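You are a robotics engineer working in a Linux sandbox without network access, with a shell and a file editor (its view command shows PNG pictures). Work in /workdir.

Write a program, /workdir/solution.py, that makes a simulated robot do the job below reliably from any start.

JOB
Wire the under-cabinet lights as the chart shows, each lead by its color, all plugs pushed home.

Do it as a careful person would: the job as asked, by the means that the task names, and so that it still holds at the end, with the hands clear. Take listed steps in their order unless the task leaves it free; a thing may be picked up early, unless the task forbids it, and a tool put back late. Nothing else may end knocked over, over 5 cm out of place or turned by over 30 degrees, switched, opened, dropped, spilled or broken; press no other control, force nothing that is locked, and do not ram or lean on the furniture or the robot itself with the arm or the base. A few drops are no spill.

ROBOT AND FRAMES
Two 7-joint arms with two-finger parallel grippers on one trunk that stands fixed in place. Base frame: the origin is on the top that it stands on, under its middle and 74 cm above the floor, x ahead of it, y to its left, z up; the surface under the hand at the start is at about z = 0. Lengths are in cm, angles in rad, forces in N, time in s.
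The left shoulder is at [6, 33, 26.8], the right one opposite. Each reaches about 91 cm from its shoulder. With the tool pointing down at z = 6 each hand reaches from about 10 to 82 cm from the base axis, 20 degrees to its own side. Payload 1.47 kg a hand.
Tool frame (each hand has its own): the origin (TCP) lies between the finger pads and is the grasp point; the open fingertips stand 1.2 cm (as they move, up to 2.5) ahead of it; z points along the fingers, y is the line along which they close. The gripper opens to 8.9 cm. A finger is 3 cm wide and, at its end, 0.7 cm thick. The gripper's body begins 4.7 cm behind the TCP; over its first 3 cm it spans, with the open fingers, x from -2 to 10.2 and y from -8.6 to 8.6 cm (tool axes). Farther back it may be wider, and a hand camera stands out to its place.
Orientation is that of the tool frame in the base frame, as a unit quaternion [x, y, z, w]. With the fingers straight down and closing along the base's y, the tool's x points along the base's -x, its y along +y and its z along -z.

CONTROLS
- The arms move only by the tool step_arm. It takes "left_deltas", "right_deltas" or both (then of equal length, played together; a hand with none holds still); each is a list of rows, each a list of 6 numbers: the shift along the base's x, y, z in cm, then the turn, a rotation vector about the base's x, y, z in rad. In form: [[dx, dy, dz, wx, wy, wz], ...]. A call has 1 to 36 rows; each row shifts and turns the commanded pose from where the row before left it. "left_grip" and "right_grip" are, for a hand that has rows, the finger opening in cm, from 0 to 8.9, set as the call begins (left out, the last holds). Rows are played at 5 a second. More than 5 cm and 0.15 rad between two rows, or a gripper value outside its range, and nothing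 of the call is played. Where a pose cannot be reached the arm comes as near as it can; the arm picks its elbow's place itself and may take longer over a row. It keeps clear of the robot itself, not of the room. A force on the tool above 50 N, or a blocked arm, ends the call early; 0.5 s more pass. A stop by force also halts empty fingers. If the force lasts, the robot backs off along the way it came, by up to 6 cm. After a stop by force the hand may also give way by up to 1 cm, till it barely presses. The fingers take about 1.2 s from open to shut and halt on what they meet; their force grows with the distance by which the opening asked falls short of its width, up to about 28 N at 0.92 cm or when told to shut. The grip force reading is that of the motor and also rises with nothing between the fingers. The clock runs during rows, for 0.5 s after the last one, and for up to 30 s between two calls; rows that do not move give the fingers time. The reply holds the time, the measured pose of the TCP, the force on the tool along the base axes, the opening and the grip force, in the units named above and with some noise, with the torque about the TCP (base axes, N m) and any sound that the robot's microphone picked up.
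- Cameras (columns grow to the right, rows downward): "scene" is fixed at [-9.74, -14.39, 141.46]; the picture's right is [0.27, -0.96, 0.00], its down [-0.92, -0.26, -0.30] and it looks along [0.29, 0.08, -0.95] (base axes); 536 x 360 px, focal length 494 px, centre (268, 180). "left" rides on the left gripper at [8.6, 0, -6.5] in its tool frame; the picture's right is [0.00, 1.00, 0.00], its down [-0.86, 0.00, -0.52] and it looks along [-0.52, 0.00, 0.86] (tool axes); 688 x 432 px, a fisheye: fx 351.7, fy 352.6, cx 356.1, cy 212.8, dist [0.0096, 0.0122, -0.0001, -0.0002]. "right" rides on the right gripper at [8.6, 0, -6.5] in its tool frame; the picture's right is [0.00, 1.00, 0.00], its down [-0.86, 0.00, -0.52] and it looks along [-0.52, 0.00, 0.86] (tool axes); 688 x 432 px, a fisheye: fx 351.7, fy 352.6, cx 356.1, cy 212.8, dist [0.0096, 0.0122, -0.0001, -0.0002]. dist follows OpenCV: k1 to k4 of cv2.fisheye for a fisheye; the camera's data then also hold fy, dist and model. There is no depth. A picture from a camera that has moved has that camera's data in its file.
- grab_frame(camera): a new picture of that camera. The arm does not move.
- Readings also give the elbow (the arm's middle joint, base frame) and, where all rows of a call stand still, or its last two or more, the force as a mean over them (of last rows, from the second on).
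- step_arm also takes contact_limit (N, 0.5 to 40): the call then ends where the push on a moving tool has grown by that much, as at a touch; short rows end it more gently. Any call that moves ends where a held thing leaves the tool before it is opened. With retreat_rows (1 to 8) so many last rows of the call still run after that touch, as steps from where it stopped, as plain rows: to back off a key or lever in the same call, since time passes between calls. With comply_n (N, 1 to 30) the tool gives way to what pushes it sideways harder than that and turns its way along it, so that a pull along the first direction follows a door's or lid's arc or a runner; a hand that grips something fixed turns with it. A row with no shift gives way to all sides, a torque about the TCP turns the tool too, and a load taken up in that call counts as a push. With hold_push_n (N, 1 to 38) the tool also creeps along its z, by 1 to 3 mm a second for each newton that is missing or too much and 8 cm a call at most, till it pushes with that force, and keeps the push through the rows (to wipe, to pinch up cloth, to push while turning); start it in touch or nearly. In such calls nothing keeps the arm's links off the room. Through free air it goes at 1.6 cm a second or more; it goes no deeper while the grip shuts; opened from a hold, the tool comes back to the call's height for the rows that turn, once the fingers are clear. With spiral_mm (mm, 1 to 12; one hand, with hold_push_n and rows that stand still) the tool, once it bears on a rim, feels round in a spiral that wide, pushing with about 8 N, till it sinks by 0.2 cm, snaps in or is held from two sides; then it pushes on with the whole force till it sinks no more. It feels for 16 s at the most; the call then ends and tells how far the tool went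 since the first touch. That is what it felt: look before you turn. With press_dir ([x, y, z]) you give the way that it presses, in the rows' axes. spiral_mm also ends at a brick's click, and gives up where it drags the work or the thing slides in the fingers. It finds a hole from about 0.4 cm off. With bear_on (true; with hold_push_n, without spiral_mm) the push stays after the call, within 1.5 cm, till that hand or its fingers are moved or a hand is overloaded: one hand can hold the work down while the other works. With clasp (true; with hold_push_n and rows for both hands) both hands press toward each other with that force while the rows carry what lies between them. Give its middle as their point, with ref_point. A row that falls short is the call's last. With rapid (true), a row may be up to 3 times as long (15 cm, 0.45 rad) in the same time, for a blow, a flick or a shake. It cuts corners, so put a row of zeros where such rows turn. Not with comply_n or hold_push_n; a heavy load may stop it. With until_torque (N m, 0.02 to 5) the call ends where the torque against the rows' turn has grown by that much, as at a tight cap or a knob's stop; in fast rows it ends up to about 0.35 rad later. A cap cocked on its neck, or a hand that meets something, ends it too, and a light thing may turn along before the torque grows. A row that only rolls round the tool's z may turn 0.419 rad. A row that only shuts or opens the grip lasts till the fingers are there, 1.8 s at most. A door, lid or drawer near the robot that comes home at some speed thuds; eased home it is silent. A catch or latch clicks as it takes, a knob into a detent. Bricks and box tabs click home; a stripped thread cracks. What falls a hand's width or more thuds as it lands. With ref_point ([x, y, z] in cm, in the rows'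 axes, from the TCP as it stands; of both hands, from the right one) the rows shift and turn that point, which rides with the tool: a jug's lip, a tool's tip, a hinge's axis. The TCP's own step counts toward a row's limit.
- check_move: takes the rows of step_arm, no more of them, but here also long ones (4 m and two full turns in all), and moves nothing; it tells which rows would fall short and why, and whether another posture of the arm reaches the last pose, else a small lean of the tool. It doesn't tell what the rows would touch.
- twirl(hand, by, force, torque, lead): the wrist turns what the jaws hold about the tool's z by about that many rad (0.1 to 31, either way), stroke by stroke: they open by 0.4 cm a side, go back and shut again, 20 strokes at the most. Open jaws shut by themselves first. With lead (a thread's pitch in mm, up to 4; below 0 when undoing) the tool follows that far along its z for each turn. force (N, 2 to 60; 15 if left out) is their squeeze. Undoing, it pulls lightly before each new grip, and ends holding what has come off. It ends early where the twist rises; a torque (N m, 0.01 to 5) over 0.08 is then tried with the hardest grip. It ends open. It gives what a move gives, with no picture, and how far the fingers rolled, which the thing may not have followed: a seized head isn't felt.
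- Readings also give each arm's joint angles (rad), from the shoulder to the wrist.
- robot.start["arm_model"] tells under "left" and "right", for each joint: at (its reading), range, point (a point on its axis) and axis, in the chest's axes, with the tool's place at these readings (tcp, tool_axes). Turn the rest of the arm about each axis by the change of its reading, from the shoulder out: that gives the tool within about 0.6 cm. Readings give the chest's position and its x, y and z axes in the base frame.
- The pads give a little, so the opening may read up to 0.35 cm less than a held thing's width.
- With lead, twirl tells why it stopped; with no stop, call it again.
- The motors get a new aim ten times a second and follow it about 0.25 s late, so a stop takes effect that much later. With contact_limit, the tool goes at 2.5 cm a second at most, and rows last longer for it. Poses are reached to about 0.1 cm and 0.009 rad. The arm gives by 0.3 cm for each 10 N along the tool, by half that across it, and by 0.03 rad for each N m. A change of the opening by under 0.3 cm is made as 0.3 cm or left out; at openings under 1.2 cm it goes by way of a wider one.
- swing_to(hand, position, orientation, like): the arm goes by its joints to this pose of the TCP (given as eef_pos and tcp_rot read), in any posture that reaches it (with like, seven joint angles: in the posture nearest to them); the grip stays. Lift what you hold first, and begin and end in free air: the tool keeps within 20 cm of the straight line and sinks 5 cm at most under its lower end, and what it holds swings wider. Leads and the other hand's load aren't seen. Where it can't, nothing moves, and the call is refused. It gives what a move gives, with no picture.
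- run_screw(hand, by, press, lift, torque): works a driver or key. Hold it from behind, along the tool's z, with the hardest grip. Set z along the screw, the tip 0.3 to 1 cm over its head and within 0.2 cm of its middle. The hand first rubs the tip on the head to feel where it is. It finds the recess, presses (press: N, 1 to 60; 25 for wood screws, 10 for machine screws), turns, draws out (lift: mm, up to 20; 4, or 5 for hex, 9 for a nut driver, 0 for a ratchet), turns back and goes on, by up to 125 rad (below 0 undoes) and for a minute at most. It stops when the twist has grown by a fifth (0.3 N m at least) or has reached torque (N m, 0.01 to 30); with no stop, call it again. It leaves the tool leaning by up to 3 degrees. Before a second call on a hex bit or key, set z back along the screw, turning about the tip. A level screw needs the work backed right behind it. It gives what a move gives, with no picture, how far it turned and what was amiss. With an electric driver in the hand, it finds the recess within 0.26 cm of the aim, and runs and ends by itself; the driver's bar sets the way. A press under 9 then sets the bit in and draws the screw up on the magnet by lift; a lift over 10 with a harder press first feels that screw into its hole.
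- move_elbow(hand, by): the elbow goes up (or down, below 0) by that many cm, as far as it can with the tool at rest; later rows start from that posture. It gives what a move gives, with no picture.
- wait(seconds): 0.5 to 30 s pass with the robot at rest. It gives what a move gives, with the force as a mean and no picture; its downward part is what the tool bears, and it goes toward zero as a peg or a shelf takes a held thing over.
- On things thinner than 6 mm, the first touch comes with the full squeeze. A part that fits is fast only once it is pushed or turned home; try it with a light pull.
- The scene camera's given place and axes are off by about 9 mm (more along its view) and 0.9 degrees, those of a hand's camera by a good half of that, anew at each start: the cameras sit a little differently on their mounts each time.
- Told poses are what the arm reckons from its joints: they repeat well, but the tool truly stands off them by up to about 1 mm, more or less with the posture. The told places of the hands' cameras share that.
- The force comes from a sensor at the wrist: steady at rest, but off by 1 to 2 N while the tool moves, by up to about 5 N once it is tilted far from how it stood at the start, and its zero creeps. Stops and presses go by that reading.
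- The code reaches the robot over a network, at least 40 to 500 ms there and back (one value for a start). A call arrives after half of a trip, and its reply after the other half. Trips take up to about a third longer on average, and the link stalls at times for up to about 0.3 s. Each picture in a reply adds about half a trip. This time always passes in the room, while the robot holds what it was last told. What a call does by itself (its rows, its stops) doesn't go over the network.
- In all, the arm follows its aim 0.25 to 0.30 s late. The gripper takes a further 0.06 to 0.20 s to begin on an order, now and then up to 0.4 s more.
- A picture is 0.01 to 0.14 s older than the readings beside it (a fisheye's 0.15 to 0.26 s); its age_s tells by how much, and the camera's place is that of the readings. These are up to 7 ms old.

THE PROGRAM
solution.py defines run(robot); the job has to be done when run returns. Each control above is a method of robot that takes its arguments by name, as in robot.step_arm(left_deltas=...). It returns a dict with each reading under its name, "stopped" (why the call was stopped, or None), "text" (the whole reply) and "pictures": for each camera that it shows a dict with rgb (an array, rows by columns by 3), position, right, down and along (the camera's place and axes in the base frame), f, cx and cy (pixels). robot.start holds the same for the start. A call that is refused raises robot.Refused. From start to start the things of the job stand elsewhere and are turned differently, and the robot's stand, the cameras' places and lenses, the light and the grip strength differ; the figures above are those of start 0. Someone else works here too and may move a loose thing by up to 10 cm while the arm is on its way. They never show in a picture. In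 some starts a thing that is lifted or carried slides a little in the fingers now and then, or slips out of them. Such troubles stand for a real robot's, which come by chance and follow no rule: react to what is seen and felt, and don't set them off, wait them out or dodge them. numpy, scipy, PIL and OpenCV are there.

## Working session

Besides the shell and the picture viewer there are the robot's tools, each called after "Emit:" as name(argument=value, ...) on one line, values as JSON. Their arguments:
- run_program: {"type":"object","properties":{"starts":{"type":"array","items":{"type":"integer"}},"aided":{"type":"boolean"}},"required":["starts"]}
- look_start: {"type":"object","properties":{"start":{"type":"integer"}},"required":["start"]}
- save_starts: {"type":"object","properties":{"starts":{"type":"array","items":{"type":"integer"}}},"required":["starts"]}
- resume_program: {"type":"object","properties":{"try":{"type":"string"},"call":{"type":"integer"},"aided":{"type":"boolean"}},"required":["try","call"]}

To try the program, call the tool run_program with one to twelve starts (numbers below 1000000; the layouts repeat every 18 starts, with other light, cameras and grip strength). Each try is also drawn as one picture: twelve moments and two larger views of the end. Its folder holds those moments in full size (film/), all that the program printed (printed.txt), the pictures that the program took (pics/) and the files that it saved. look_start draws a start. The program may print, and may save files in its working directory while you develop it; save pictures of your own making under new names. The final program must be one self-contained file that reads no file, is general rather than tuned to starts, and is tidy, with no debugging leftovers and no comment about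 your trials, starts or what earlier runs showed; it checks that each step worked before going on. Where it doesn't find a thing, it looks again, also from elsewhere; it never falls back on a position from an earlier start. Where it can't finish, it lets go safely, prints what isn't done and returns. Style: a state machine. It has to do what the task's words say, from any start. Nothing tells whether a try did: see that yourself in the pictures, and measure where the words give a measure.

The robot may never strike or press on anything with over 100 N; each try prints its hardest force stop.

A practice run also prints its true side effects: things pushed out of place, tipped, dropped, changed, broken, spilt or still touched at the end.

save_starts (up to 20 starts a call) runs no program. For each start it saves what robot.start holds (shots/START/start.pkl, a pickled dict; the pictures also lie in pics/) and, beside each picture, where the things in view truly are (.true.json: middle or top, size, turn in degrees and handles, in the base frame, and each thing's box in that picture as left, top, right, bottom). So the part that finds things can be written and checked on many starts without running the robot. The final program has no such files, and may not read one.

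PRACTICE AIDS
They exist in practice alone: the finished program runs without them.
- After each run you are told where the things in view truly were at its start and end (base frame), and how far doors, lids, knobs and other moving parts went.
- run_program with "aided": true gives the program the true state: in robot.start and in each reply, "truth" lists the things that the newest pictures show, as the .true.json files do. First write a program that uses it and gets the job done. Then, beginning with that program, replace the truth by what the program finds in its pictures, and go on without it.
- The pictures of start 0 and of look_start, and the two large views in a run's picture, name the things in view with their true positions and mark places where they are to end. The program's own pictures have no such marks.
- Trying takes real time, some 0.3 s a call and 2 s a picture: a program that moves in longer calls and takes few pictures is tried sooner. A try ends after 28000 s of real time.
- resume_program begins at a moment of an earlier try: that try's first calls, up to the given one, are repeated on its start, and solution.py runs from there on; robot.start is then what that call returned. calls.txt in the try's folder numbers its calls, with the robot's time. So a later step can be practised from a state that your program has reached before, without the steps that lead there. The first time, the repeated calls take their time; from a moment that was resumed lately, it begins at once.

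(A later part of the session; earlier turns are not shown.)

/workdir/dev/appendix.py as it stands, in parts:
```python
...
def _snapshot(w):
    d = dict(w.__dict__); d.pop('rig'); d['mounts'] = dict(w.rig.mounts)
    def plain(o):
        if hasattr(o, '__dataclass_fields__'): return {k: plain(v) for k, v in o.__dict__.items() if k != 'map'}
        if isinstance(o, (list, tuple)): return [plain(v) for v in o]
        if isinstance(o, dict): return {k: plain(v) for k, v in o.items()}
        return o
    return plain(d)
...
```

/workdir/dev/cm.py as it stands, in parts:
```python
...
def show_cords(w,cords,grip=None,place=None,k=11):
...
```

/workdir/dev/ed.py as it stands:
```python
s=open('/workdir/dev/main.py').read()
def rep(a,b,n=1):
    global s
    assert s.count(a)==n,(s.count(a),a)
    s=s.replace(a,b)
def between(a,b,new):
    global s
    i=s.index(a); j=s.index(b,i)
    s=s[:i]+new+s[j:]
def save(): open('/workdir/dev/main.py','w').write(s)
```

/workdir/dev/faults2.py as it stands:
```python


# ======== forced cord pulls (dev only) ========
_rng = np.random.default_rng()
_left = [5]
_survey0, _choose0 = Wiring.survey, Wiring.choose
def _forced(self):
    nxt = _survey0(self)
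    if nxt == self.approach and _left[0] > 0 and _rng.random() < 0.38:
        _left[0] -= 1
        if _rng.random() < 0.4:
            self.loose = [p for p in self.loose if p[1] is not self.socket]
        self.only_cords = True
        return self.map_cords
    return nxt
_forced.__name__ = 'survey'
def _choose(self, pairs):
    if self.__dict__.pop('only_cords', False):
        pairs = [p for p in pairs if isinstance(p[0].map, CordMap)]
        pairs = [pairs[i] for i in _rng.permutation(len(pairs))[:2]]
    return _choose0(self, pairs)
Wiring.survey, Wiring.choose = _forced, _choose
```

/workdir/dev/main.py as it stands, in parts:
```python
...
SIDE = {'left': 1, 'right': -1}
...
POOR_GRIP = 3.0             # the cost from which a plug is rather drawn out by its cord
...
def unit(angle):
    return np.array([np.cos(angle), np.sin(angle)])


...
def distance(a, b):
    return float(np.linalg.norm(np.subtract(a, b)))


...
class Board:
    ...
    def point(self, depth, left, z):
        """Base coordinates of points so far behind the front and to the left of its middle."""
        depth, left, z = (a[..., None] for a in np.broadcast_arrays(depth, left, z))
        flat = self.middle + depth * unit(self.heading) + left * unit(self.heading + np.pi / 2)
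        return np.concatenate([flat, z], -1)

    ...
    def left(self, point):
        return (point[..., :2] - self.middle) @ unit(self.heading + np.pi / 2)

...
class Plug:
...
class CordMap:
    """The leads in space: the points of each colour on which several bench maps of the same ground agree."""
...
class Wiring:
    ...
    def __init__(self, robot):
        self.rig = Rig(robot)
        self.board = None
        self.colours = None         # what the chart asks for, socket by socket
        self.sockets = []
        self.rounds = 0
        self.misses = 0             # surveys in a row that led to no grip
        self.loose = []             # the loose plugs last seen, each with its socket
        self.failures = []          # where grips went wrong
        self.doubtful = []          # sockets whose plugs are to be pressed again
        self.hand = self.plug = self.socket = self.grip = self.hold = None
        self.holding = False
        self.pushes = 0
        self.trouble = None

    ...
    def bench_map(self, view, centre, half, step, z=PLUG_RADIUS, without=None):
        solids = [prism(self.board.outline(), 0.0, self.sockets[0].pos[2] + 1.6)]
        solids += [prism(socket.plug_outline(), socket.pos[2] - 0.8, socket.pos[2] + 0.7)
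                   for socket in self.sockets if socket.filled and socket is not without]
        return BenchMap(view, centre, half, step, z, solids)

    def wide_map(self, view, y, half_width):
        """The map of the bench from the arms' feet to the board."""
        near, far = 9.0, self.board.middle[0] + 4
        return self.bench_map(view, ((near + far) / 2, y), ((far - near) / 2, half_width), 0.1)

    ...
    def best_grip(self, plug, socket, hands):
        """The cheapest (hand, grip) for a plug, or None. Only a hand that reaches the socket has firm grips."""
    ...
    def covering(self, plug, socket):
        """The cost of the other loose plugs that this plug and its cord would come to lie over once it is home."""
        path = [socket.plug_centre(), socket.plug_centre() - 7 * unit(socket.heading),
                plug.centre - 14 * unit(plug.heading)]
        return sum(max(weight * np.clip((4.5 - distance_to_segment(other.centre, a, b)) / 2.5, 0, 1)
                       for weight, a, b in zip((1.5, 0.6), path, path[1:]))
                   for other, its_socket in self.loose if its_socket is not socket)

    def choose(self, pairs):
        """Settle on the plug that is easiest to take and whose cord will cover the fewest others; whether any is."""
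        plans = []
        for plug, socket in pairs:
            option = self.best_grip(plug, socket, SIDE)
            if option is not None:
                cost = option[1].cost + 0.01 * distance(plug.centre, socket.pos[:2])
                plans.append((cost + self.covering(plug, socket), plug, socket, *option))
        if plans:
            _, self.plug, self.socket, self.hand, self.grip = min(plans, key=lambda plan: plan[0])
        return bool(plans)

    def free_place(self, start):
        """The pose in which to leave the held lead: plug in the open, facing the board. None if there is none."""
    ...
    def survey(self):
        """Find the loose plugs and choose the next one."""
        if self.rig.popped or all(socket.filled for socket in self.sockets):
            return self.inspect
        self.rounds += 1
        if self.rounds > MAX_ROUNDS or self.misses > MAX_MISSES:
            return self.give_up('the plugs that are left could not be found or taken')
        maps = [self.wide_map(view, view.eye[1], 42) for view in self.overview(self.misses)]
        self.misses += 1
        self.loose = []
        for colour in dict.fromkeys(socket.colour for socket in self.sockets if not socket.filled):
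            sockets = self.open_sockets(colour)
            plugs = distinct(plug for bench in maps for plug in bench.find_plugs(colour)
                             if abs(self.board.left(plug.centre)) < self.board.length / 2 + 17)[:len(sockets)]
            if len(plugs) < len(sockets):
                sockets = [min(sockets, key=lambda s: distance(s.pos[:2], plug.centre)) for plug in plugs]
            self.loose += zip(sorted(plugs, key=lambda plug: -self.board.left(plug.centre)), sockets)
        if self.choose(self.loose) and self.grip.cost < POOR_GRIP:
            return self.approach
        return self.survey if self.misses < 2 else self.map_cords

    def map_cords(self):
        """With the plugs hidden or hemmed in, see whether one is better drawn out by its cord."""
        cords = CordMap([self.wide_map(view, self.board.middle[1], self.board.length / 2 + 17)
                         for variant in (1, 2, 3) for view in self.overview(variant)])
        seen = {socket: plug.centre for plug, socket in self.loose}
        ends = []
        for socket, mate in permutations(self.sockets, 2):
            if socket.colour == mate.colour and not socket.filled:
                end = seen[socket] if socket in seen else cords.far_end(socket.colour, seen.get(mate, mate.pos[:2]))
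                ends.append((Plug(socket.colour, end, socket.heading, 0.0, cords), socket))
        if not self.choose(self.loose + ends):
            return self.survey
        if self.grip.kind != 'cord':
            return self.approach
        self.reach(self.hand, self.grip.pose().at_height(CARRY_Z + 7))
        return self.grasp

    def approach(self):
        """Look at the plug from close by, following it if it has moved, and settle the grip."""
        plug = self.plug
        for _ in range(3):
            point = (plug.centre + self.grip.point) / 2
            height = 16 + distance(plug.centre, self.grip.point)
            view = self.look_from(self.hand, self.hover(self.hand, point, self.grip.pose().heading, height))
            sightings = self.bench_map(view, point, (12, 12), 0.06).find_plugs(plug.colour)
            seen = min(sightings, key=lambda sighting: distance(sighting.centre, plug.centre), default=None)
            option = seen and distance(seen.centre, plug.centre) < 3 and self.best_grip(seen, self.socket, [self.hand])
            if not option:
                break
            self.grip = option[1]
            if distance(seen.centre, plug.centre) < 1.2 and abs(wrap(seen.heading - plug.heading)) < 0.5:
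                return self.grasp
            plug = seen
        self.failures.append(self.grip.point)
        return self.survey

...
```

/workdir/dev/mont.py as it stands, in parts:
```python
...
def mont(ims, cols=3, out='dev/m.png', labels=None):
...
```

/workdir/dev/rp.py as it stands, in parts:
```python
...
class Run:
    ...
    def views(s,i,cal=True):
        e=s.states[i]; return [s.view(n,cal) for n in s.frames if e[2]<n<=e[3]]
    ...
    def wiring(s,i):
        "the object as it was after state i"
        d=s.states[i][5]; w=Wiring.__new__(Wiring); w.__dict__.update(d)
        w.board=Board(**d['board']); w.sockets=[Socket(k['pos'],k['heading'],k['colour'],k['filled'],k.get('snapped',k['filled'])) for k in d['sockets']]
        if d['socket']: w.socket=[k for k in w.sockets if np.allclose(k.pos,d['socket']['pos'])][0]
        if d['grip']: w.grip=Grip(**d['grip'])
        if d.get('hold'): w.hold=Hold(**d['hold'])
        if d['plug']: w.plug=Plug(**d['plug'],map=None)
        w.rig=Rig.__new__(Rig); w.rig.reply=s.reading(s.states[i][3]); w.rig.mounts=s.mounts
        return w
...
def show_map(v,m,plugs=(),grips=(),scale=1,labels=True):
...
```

View /workdir/dev/m.png

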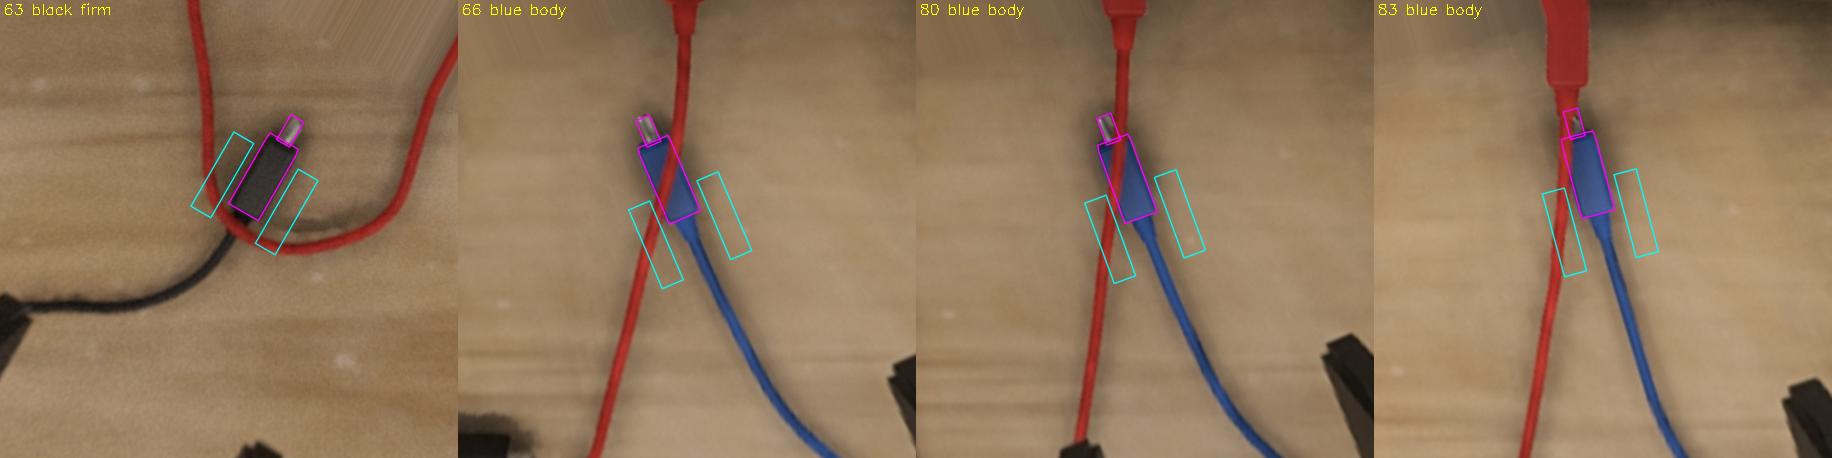

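```bash
cd /workdir && cat > dev/cm2.py <<'E'
"cord maps of a run with the grips that were chosen: cm2.py run state..."
import sys; sys.path.insert(0,'dev')
from cm import *
r=Run(sys.argv[1]); ims=[]; lab=[]
for i in map(int,sys.argv[2:]):
    w=r.wiring(i); V=r.views(i); c=CordMap([w.wide_map(v,w.board.middle[1],w.board.length/2+17) for v in V]); place=None
    print(i,w.hand,w.plug.colour,w.plug.centre,w.grip)
    if w.grip.kind=='cord':
        w.plug.map=c; place=w.free_place(w.grip.point-3*unit(w.grip.heading))
    im=show_cords(w,c,w.grip,place)[:380,150:-150]
    v=V[2] if w.grip.point[1]>w.board.middle[1] else V[3]
    m=w.bench_map(v,w.grip.point,(12,12),24/380)
    ims.append(np.hstack([im,show_map(v,m,[],[],1,False)[0][:380]])); lab.append(i)
mont(ims,1,labels=lab)
E
python dev/cm2.py 023_start239 70 76 82 91
```

```text
70 left blue [37.8  -6.46] Grip(kind='cord', point=array([33.23, -5.97]), heading=-0.22505208282781947, along=np.float64(-5.041435728786816), opening=1.8, z=np.float64(3.118823529411765), cost=np.float64(2.2908858355219133), slack=np.float64(13.43411754147305), flip=0.0)
76 left blue [37.8  -6.58] Grip(kind='cord', point=array([32.23, -5.79]), heading=-0.15503069813598858, along=np.float64(-6.050623205745062), opening=1.8, z=np.float64(3.256521739130435), cost=np.float64(2.516879943778305), slack=np.float64(12.607984374842292), flip=0.0)
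82 left blue [37.3  -8.52] Grip(kind='cord', point=array([32.13, -5.65]), heading=-0.49038038631242126, along=np.float64(-6.055988432235503), opening=1.8, z=np.float64(3.009333333333334), cost=np.float64(3.169776903711308), slack=np.float64(12.914058128827637), flip=0.0)
91 left blue [40.4  -8.55] Grip(kind='cord', point=array([34.11, -6.95]), heading=-0.6445209580676754, along=np.float64(-6.617864874449404), opening=1.8, z=2.6500000000000004, cost=np.float64(2.429829252924047), slack=np.float64(15.289788466059855), flip=0.0)
```

View /workdir/dev/m.png

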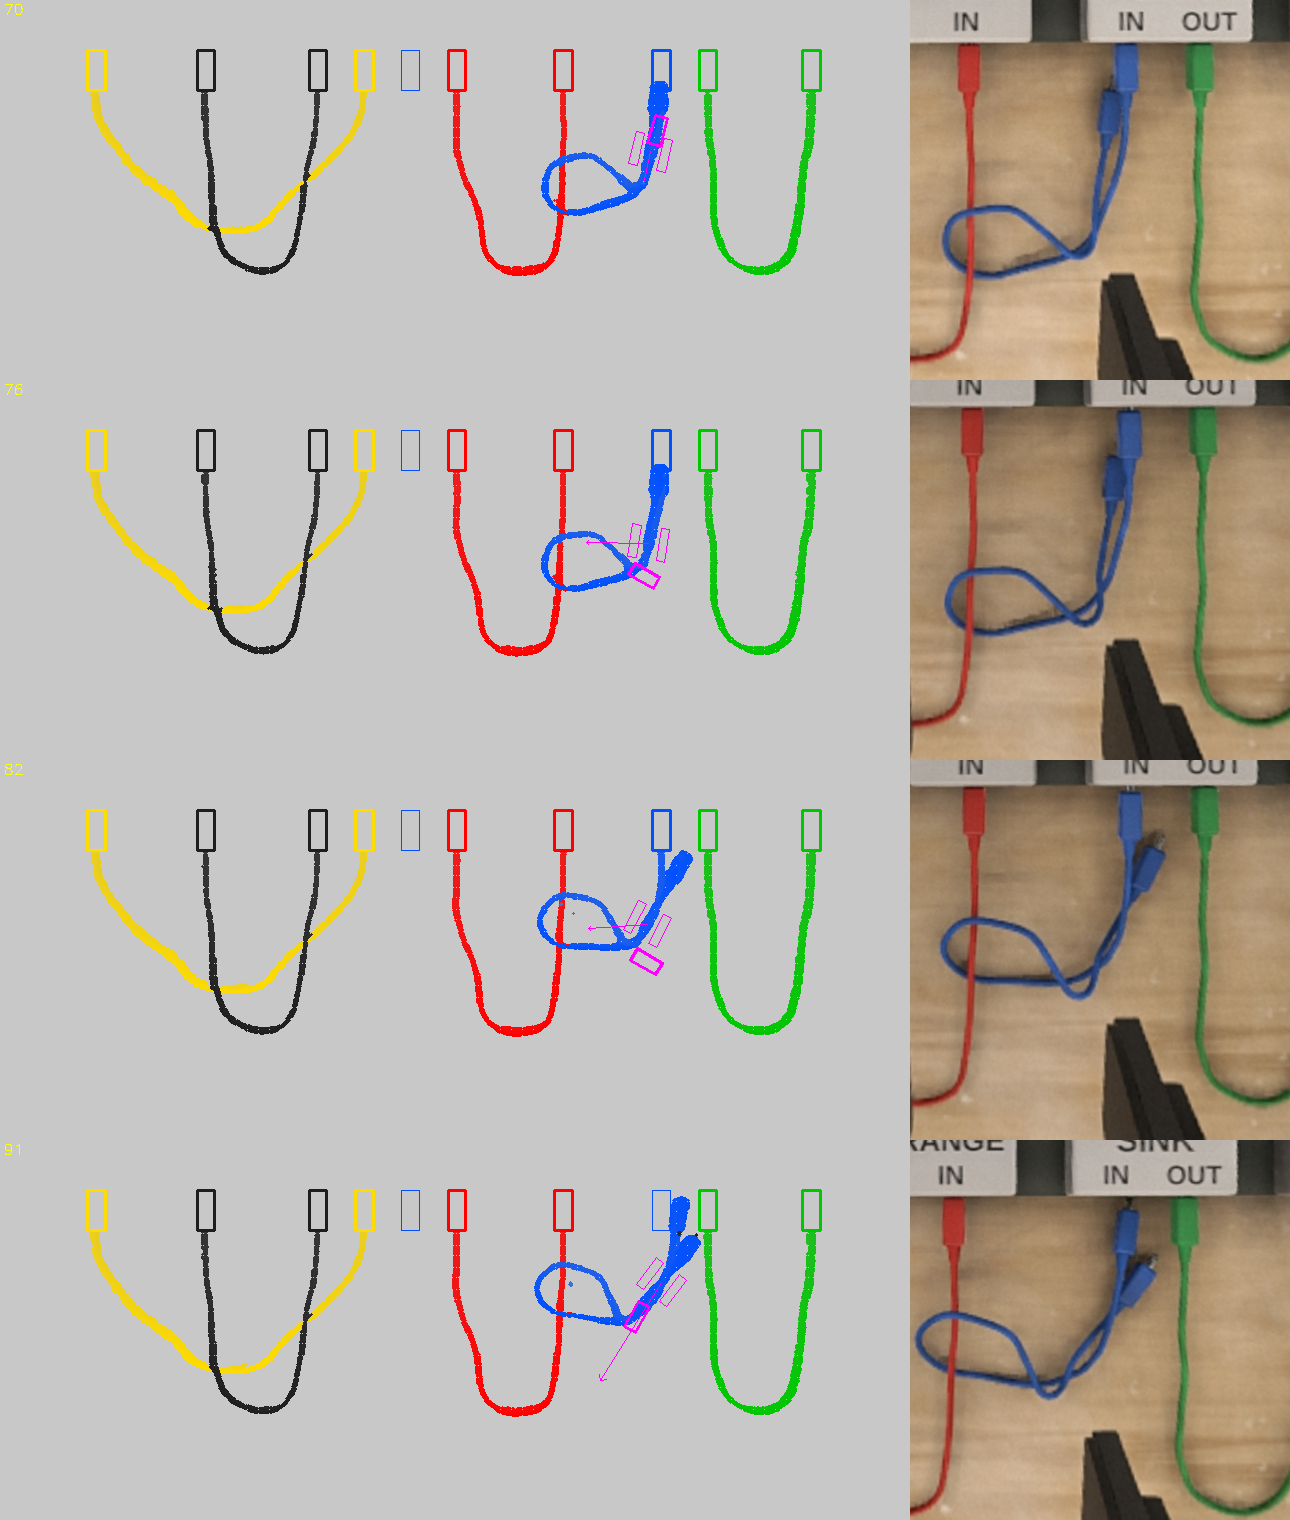

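```bash
cd /workdir && python - <<'E'
import sys; sys.path.insert(0,'dev')
from ed import *
rep("        self.loose = []             # the loose plugs last seen, each with its socket\n","        self.loose = {}             # for each open socket, its plug as last seen\n")
rep("for other, its_socket in self.loose if its_socket is not socket)","for its_socket, other in self.loose.items() if its_socket is not socket)")
rep("        for plug, socket in pairs:\n            option = self.best_grip(plug, socket, SIDE)","        for socket, plug in pairs:\n            option = self.best_grip(plug, socket, SIDE)")
rep("        self.loose = []\n","        self.loose = {}\n")
rep("            self.loose += zip(sorted(plugs, key=lambda plug: -self.board.left(plug.centre)), sockets)\n        if self.choose(self.loose) and","            self.loose.update(zip(sockets, sorted(plugs, key=lambda plug: -self.board.left(plug.centre))))\n        if self.choose(self.loose.items()) and")
rep("        seen = {socket: plug.centre for plug, socket in self.loose}\n","        seen = {socket: plug.centre for socket, plug in self.loose.items()}\n")
rep("ends.append((Plug(socket.colour, end, socket.heading, 0.0, cords), socket))","ends.append((socket, Plug(socket.colour, end, socket.heading, 0.0, cords)))")
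rep("        if not self.choose(self.loose + ends):","        if not self.choose([*self.loose.items(), *ends]):")
rep('''            self.grip = option[1]
            if distance(seen.centre''','''            if option[1].cost > max(POOR_GRIP, self.grip.cost + 1.0):
                self.loose[self.socket] = seen
                return self.map_cords
            self.grip = option[1]
            if distance(seen.centre''')
save()
E
python - <<'E'
p='/workdir/dev/appendix.py'; s=open(p).read()
s=s.replace("d.pop('rig');","d.pop('rig'); d.pop('loose');")
open(p,'w').write(s)
p='/workdir/dev/faults2.py'; s=open(p).read()
s=s.replace("self.loose = [p for p in self.loose if p[1] is not self.socket]","self.loose.pop(self.socket)").replace("p[0].map","p[1].map").replace("_left = [5]","_left = [2]").replace("0.38","0.2")
open(p,'w').write(s)
p='/workdir/dev/rp.py'; s=open(p).read()
s=s.replace("w.__dict__.update(d)\n","w.__dict__.update(d); w.loose={}\n")
open(p,'w').write(s)
E
sed -n '/    def survey/,/    def grasp/p' dev/main.py; sh dev/build.sh; cat dev/faults2.py dev/faults.py >> solution.py; cp dev/main.py dev/main_v024.py
```

```text
    def survey(self):
        """Find the loose plugs and choose the next one."""
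        if self.rig.popped or all(socket.filled for socket in self.sockets):
            return self.inspect
        self.rounds += 1
        if self.rounds > MAX_ROUNDS or self.misses > MAX_MISSES:
            return self.give_up('the plugs that are left could not be found or taken')
        maps = [self.wide_map(view, view.eye[1], 42) for view in self.overview(self.misses)]
        self.misses += 1
        self.loose = {}
        for colour in dict.fromkeys(socket.colour for socket in self.sockets if not socket.filled):
            sockets = self.open_sockets(colour)
            plugs = distinct(plug for bench in maps for plug in bench.find_plugs(colour)
                             if abs(self.board.left(plug.centre)) < self.board.length / 2 + 17)[:len(sockets)]
            if len(plugs) < len(sockets):
                sockets = [min(sockets, key=lambda s: distance(s.pos[:2], plug.centre)) for plug in plugs]
            self.loose.update(zip(sockets, sorted(plugs, key=lambda plug: -self.board.left(plug.centre))))
        if self.choose(self.loose.items()) and self.grip.cost < POOR_GRIP:
            return self.approach
        return self.survey if self.misses < 2 else self.map_cords

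    def map_cords(self):
        """With the plugs hidden or hemmed in, see whether one is better drawn out by its cord."""
        cords = CordMap([self.wide_map(view, self.board.middle[1], self.board.length / 2 + 17)
                         for variant in (1, 2, 3) for view in self.overview(variant)])
        seen = {socket: plug.centre for socket, plug in self.loose.items()}
        ends = []
        for socket, mate in permutations(self.sockets, 2):
            if socket.colour == mate.colour and not socket.filled:
                end = seen[socket] if socket in seen else cords.far_end(socket.colour, seen.get(mate, mate.pos[:2]))
                ends.append((socket, Plug(socket.colour, end, socket.heading, 0.0, cords)))
        if not self.choose([*self.loose.items(), *ends]):
            return self.survey
        if self.grip.kind != 'cord':
            return self.approach
        self.reach(self.hand, self.grip.pose().at_height(CARRY_Z + 7))
        return self.grasp

    def approach(self):
        """Look at the plug from close by, following it if it has moved, and settle the grip."""
        plug = self.plug
        for _ in range(3):
            point = (plug.centre + self.grip.point) / 2
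            height = 16 + distance(plug.centre, self.grip.point)
            view = self.look_from(self.hand, self.hover(self.hand, point, self.grip.pose().heading, height))
            sightings = self.bench_map(view, point, (12, 12), 0.06).find_plugs(plug.colour)
            seen = min(sightings, key=lambda sighting: distance(sighting.centre, plug.centre), default=None)
            option = seen and distance(seen.centre, plug.centre) < 3 and self.best_grip(seen, self.socket, [self.hand])
            if not option:
                break
            if option[1].cost > max(POOR_GRIP, self.grip.cost + 1.0):
                self.loose[self.socket] = seen
                return self.map_cords
            self.grip = option[1]
            if distance(seen.centre, plug.centre) < 1.2 and abs(wrap(seen.heading - plug.heading)) < 0.5:
                return self.grasp
            plug = seen
        self.failures.append(self.grip.point)
        return self.survey

    def grasp(self):
```

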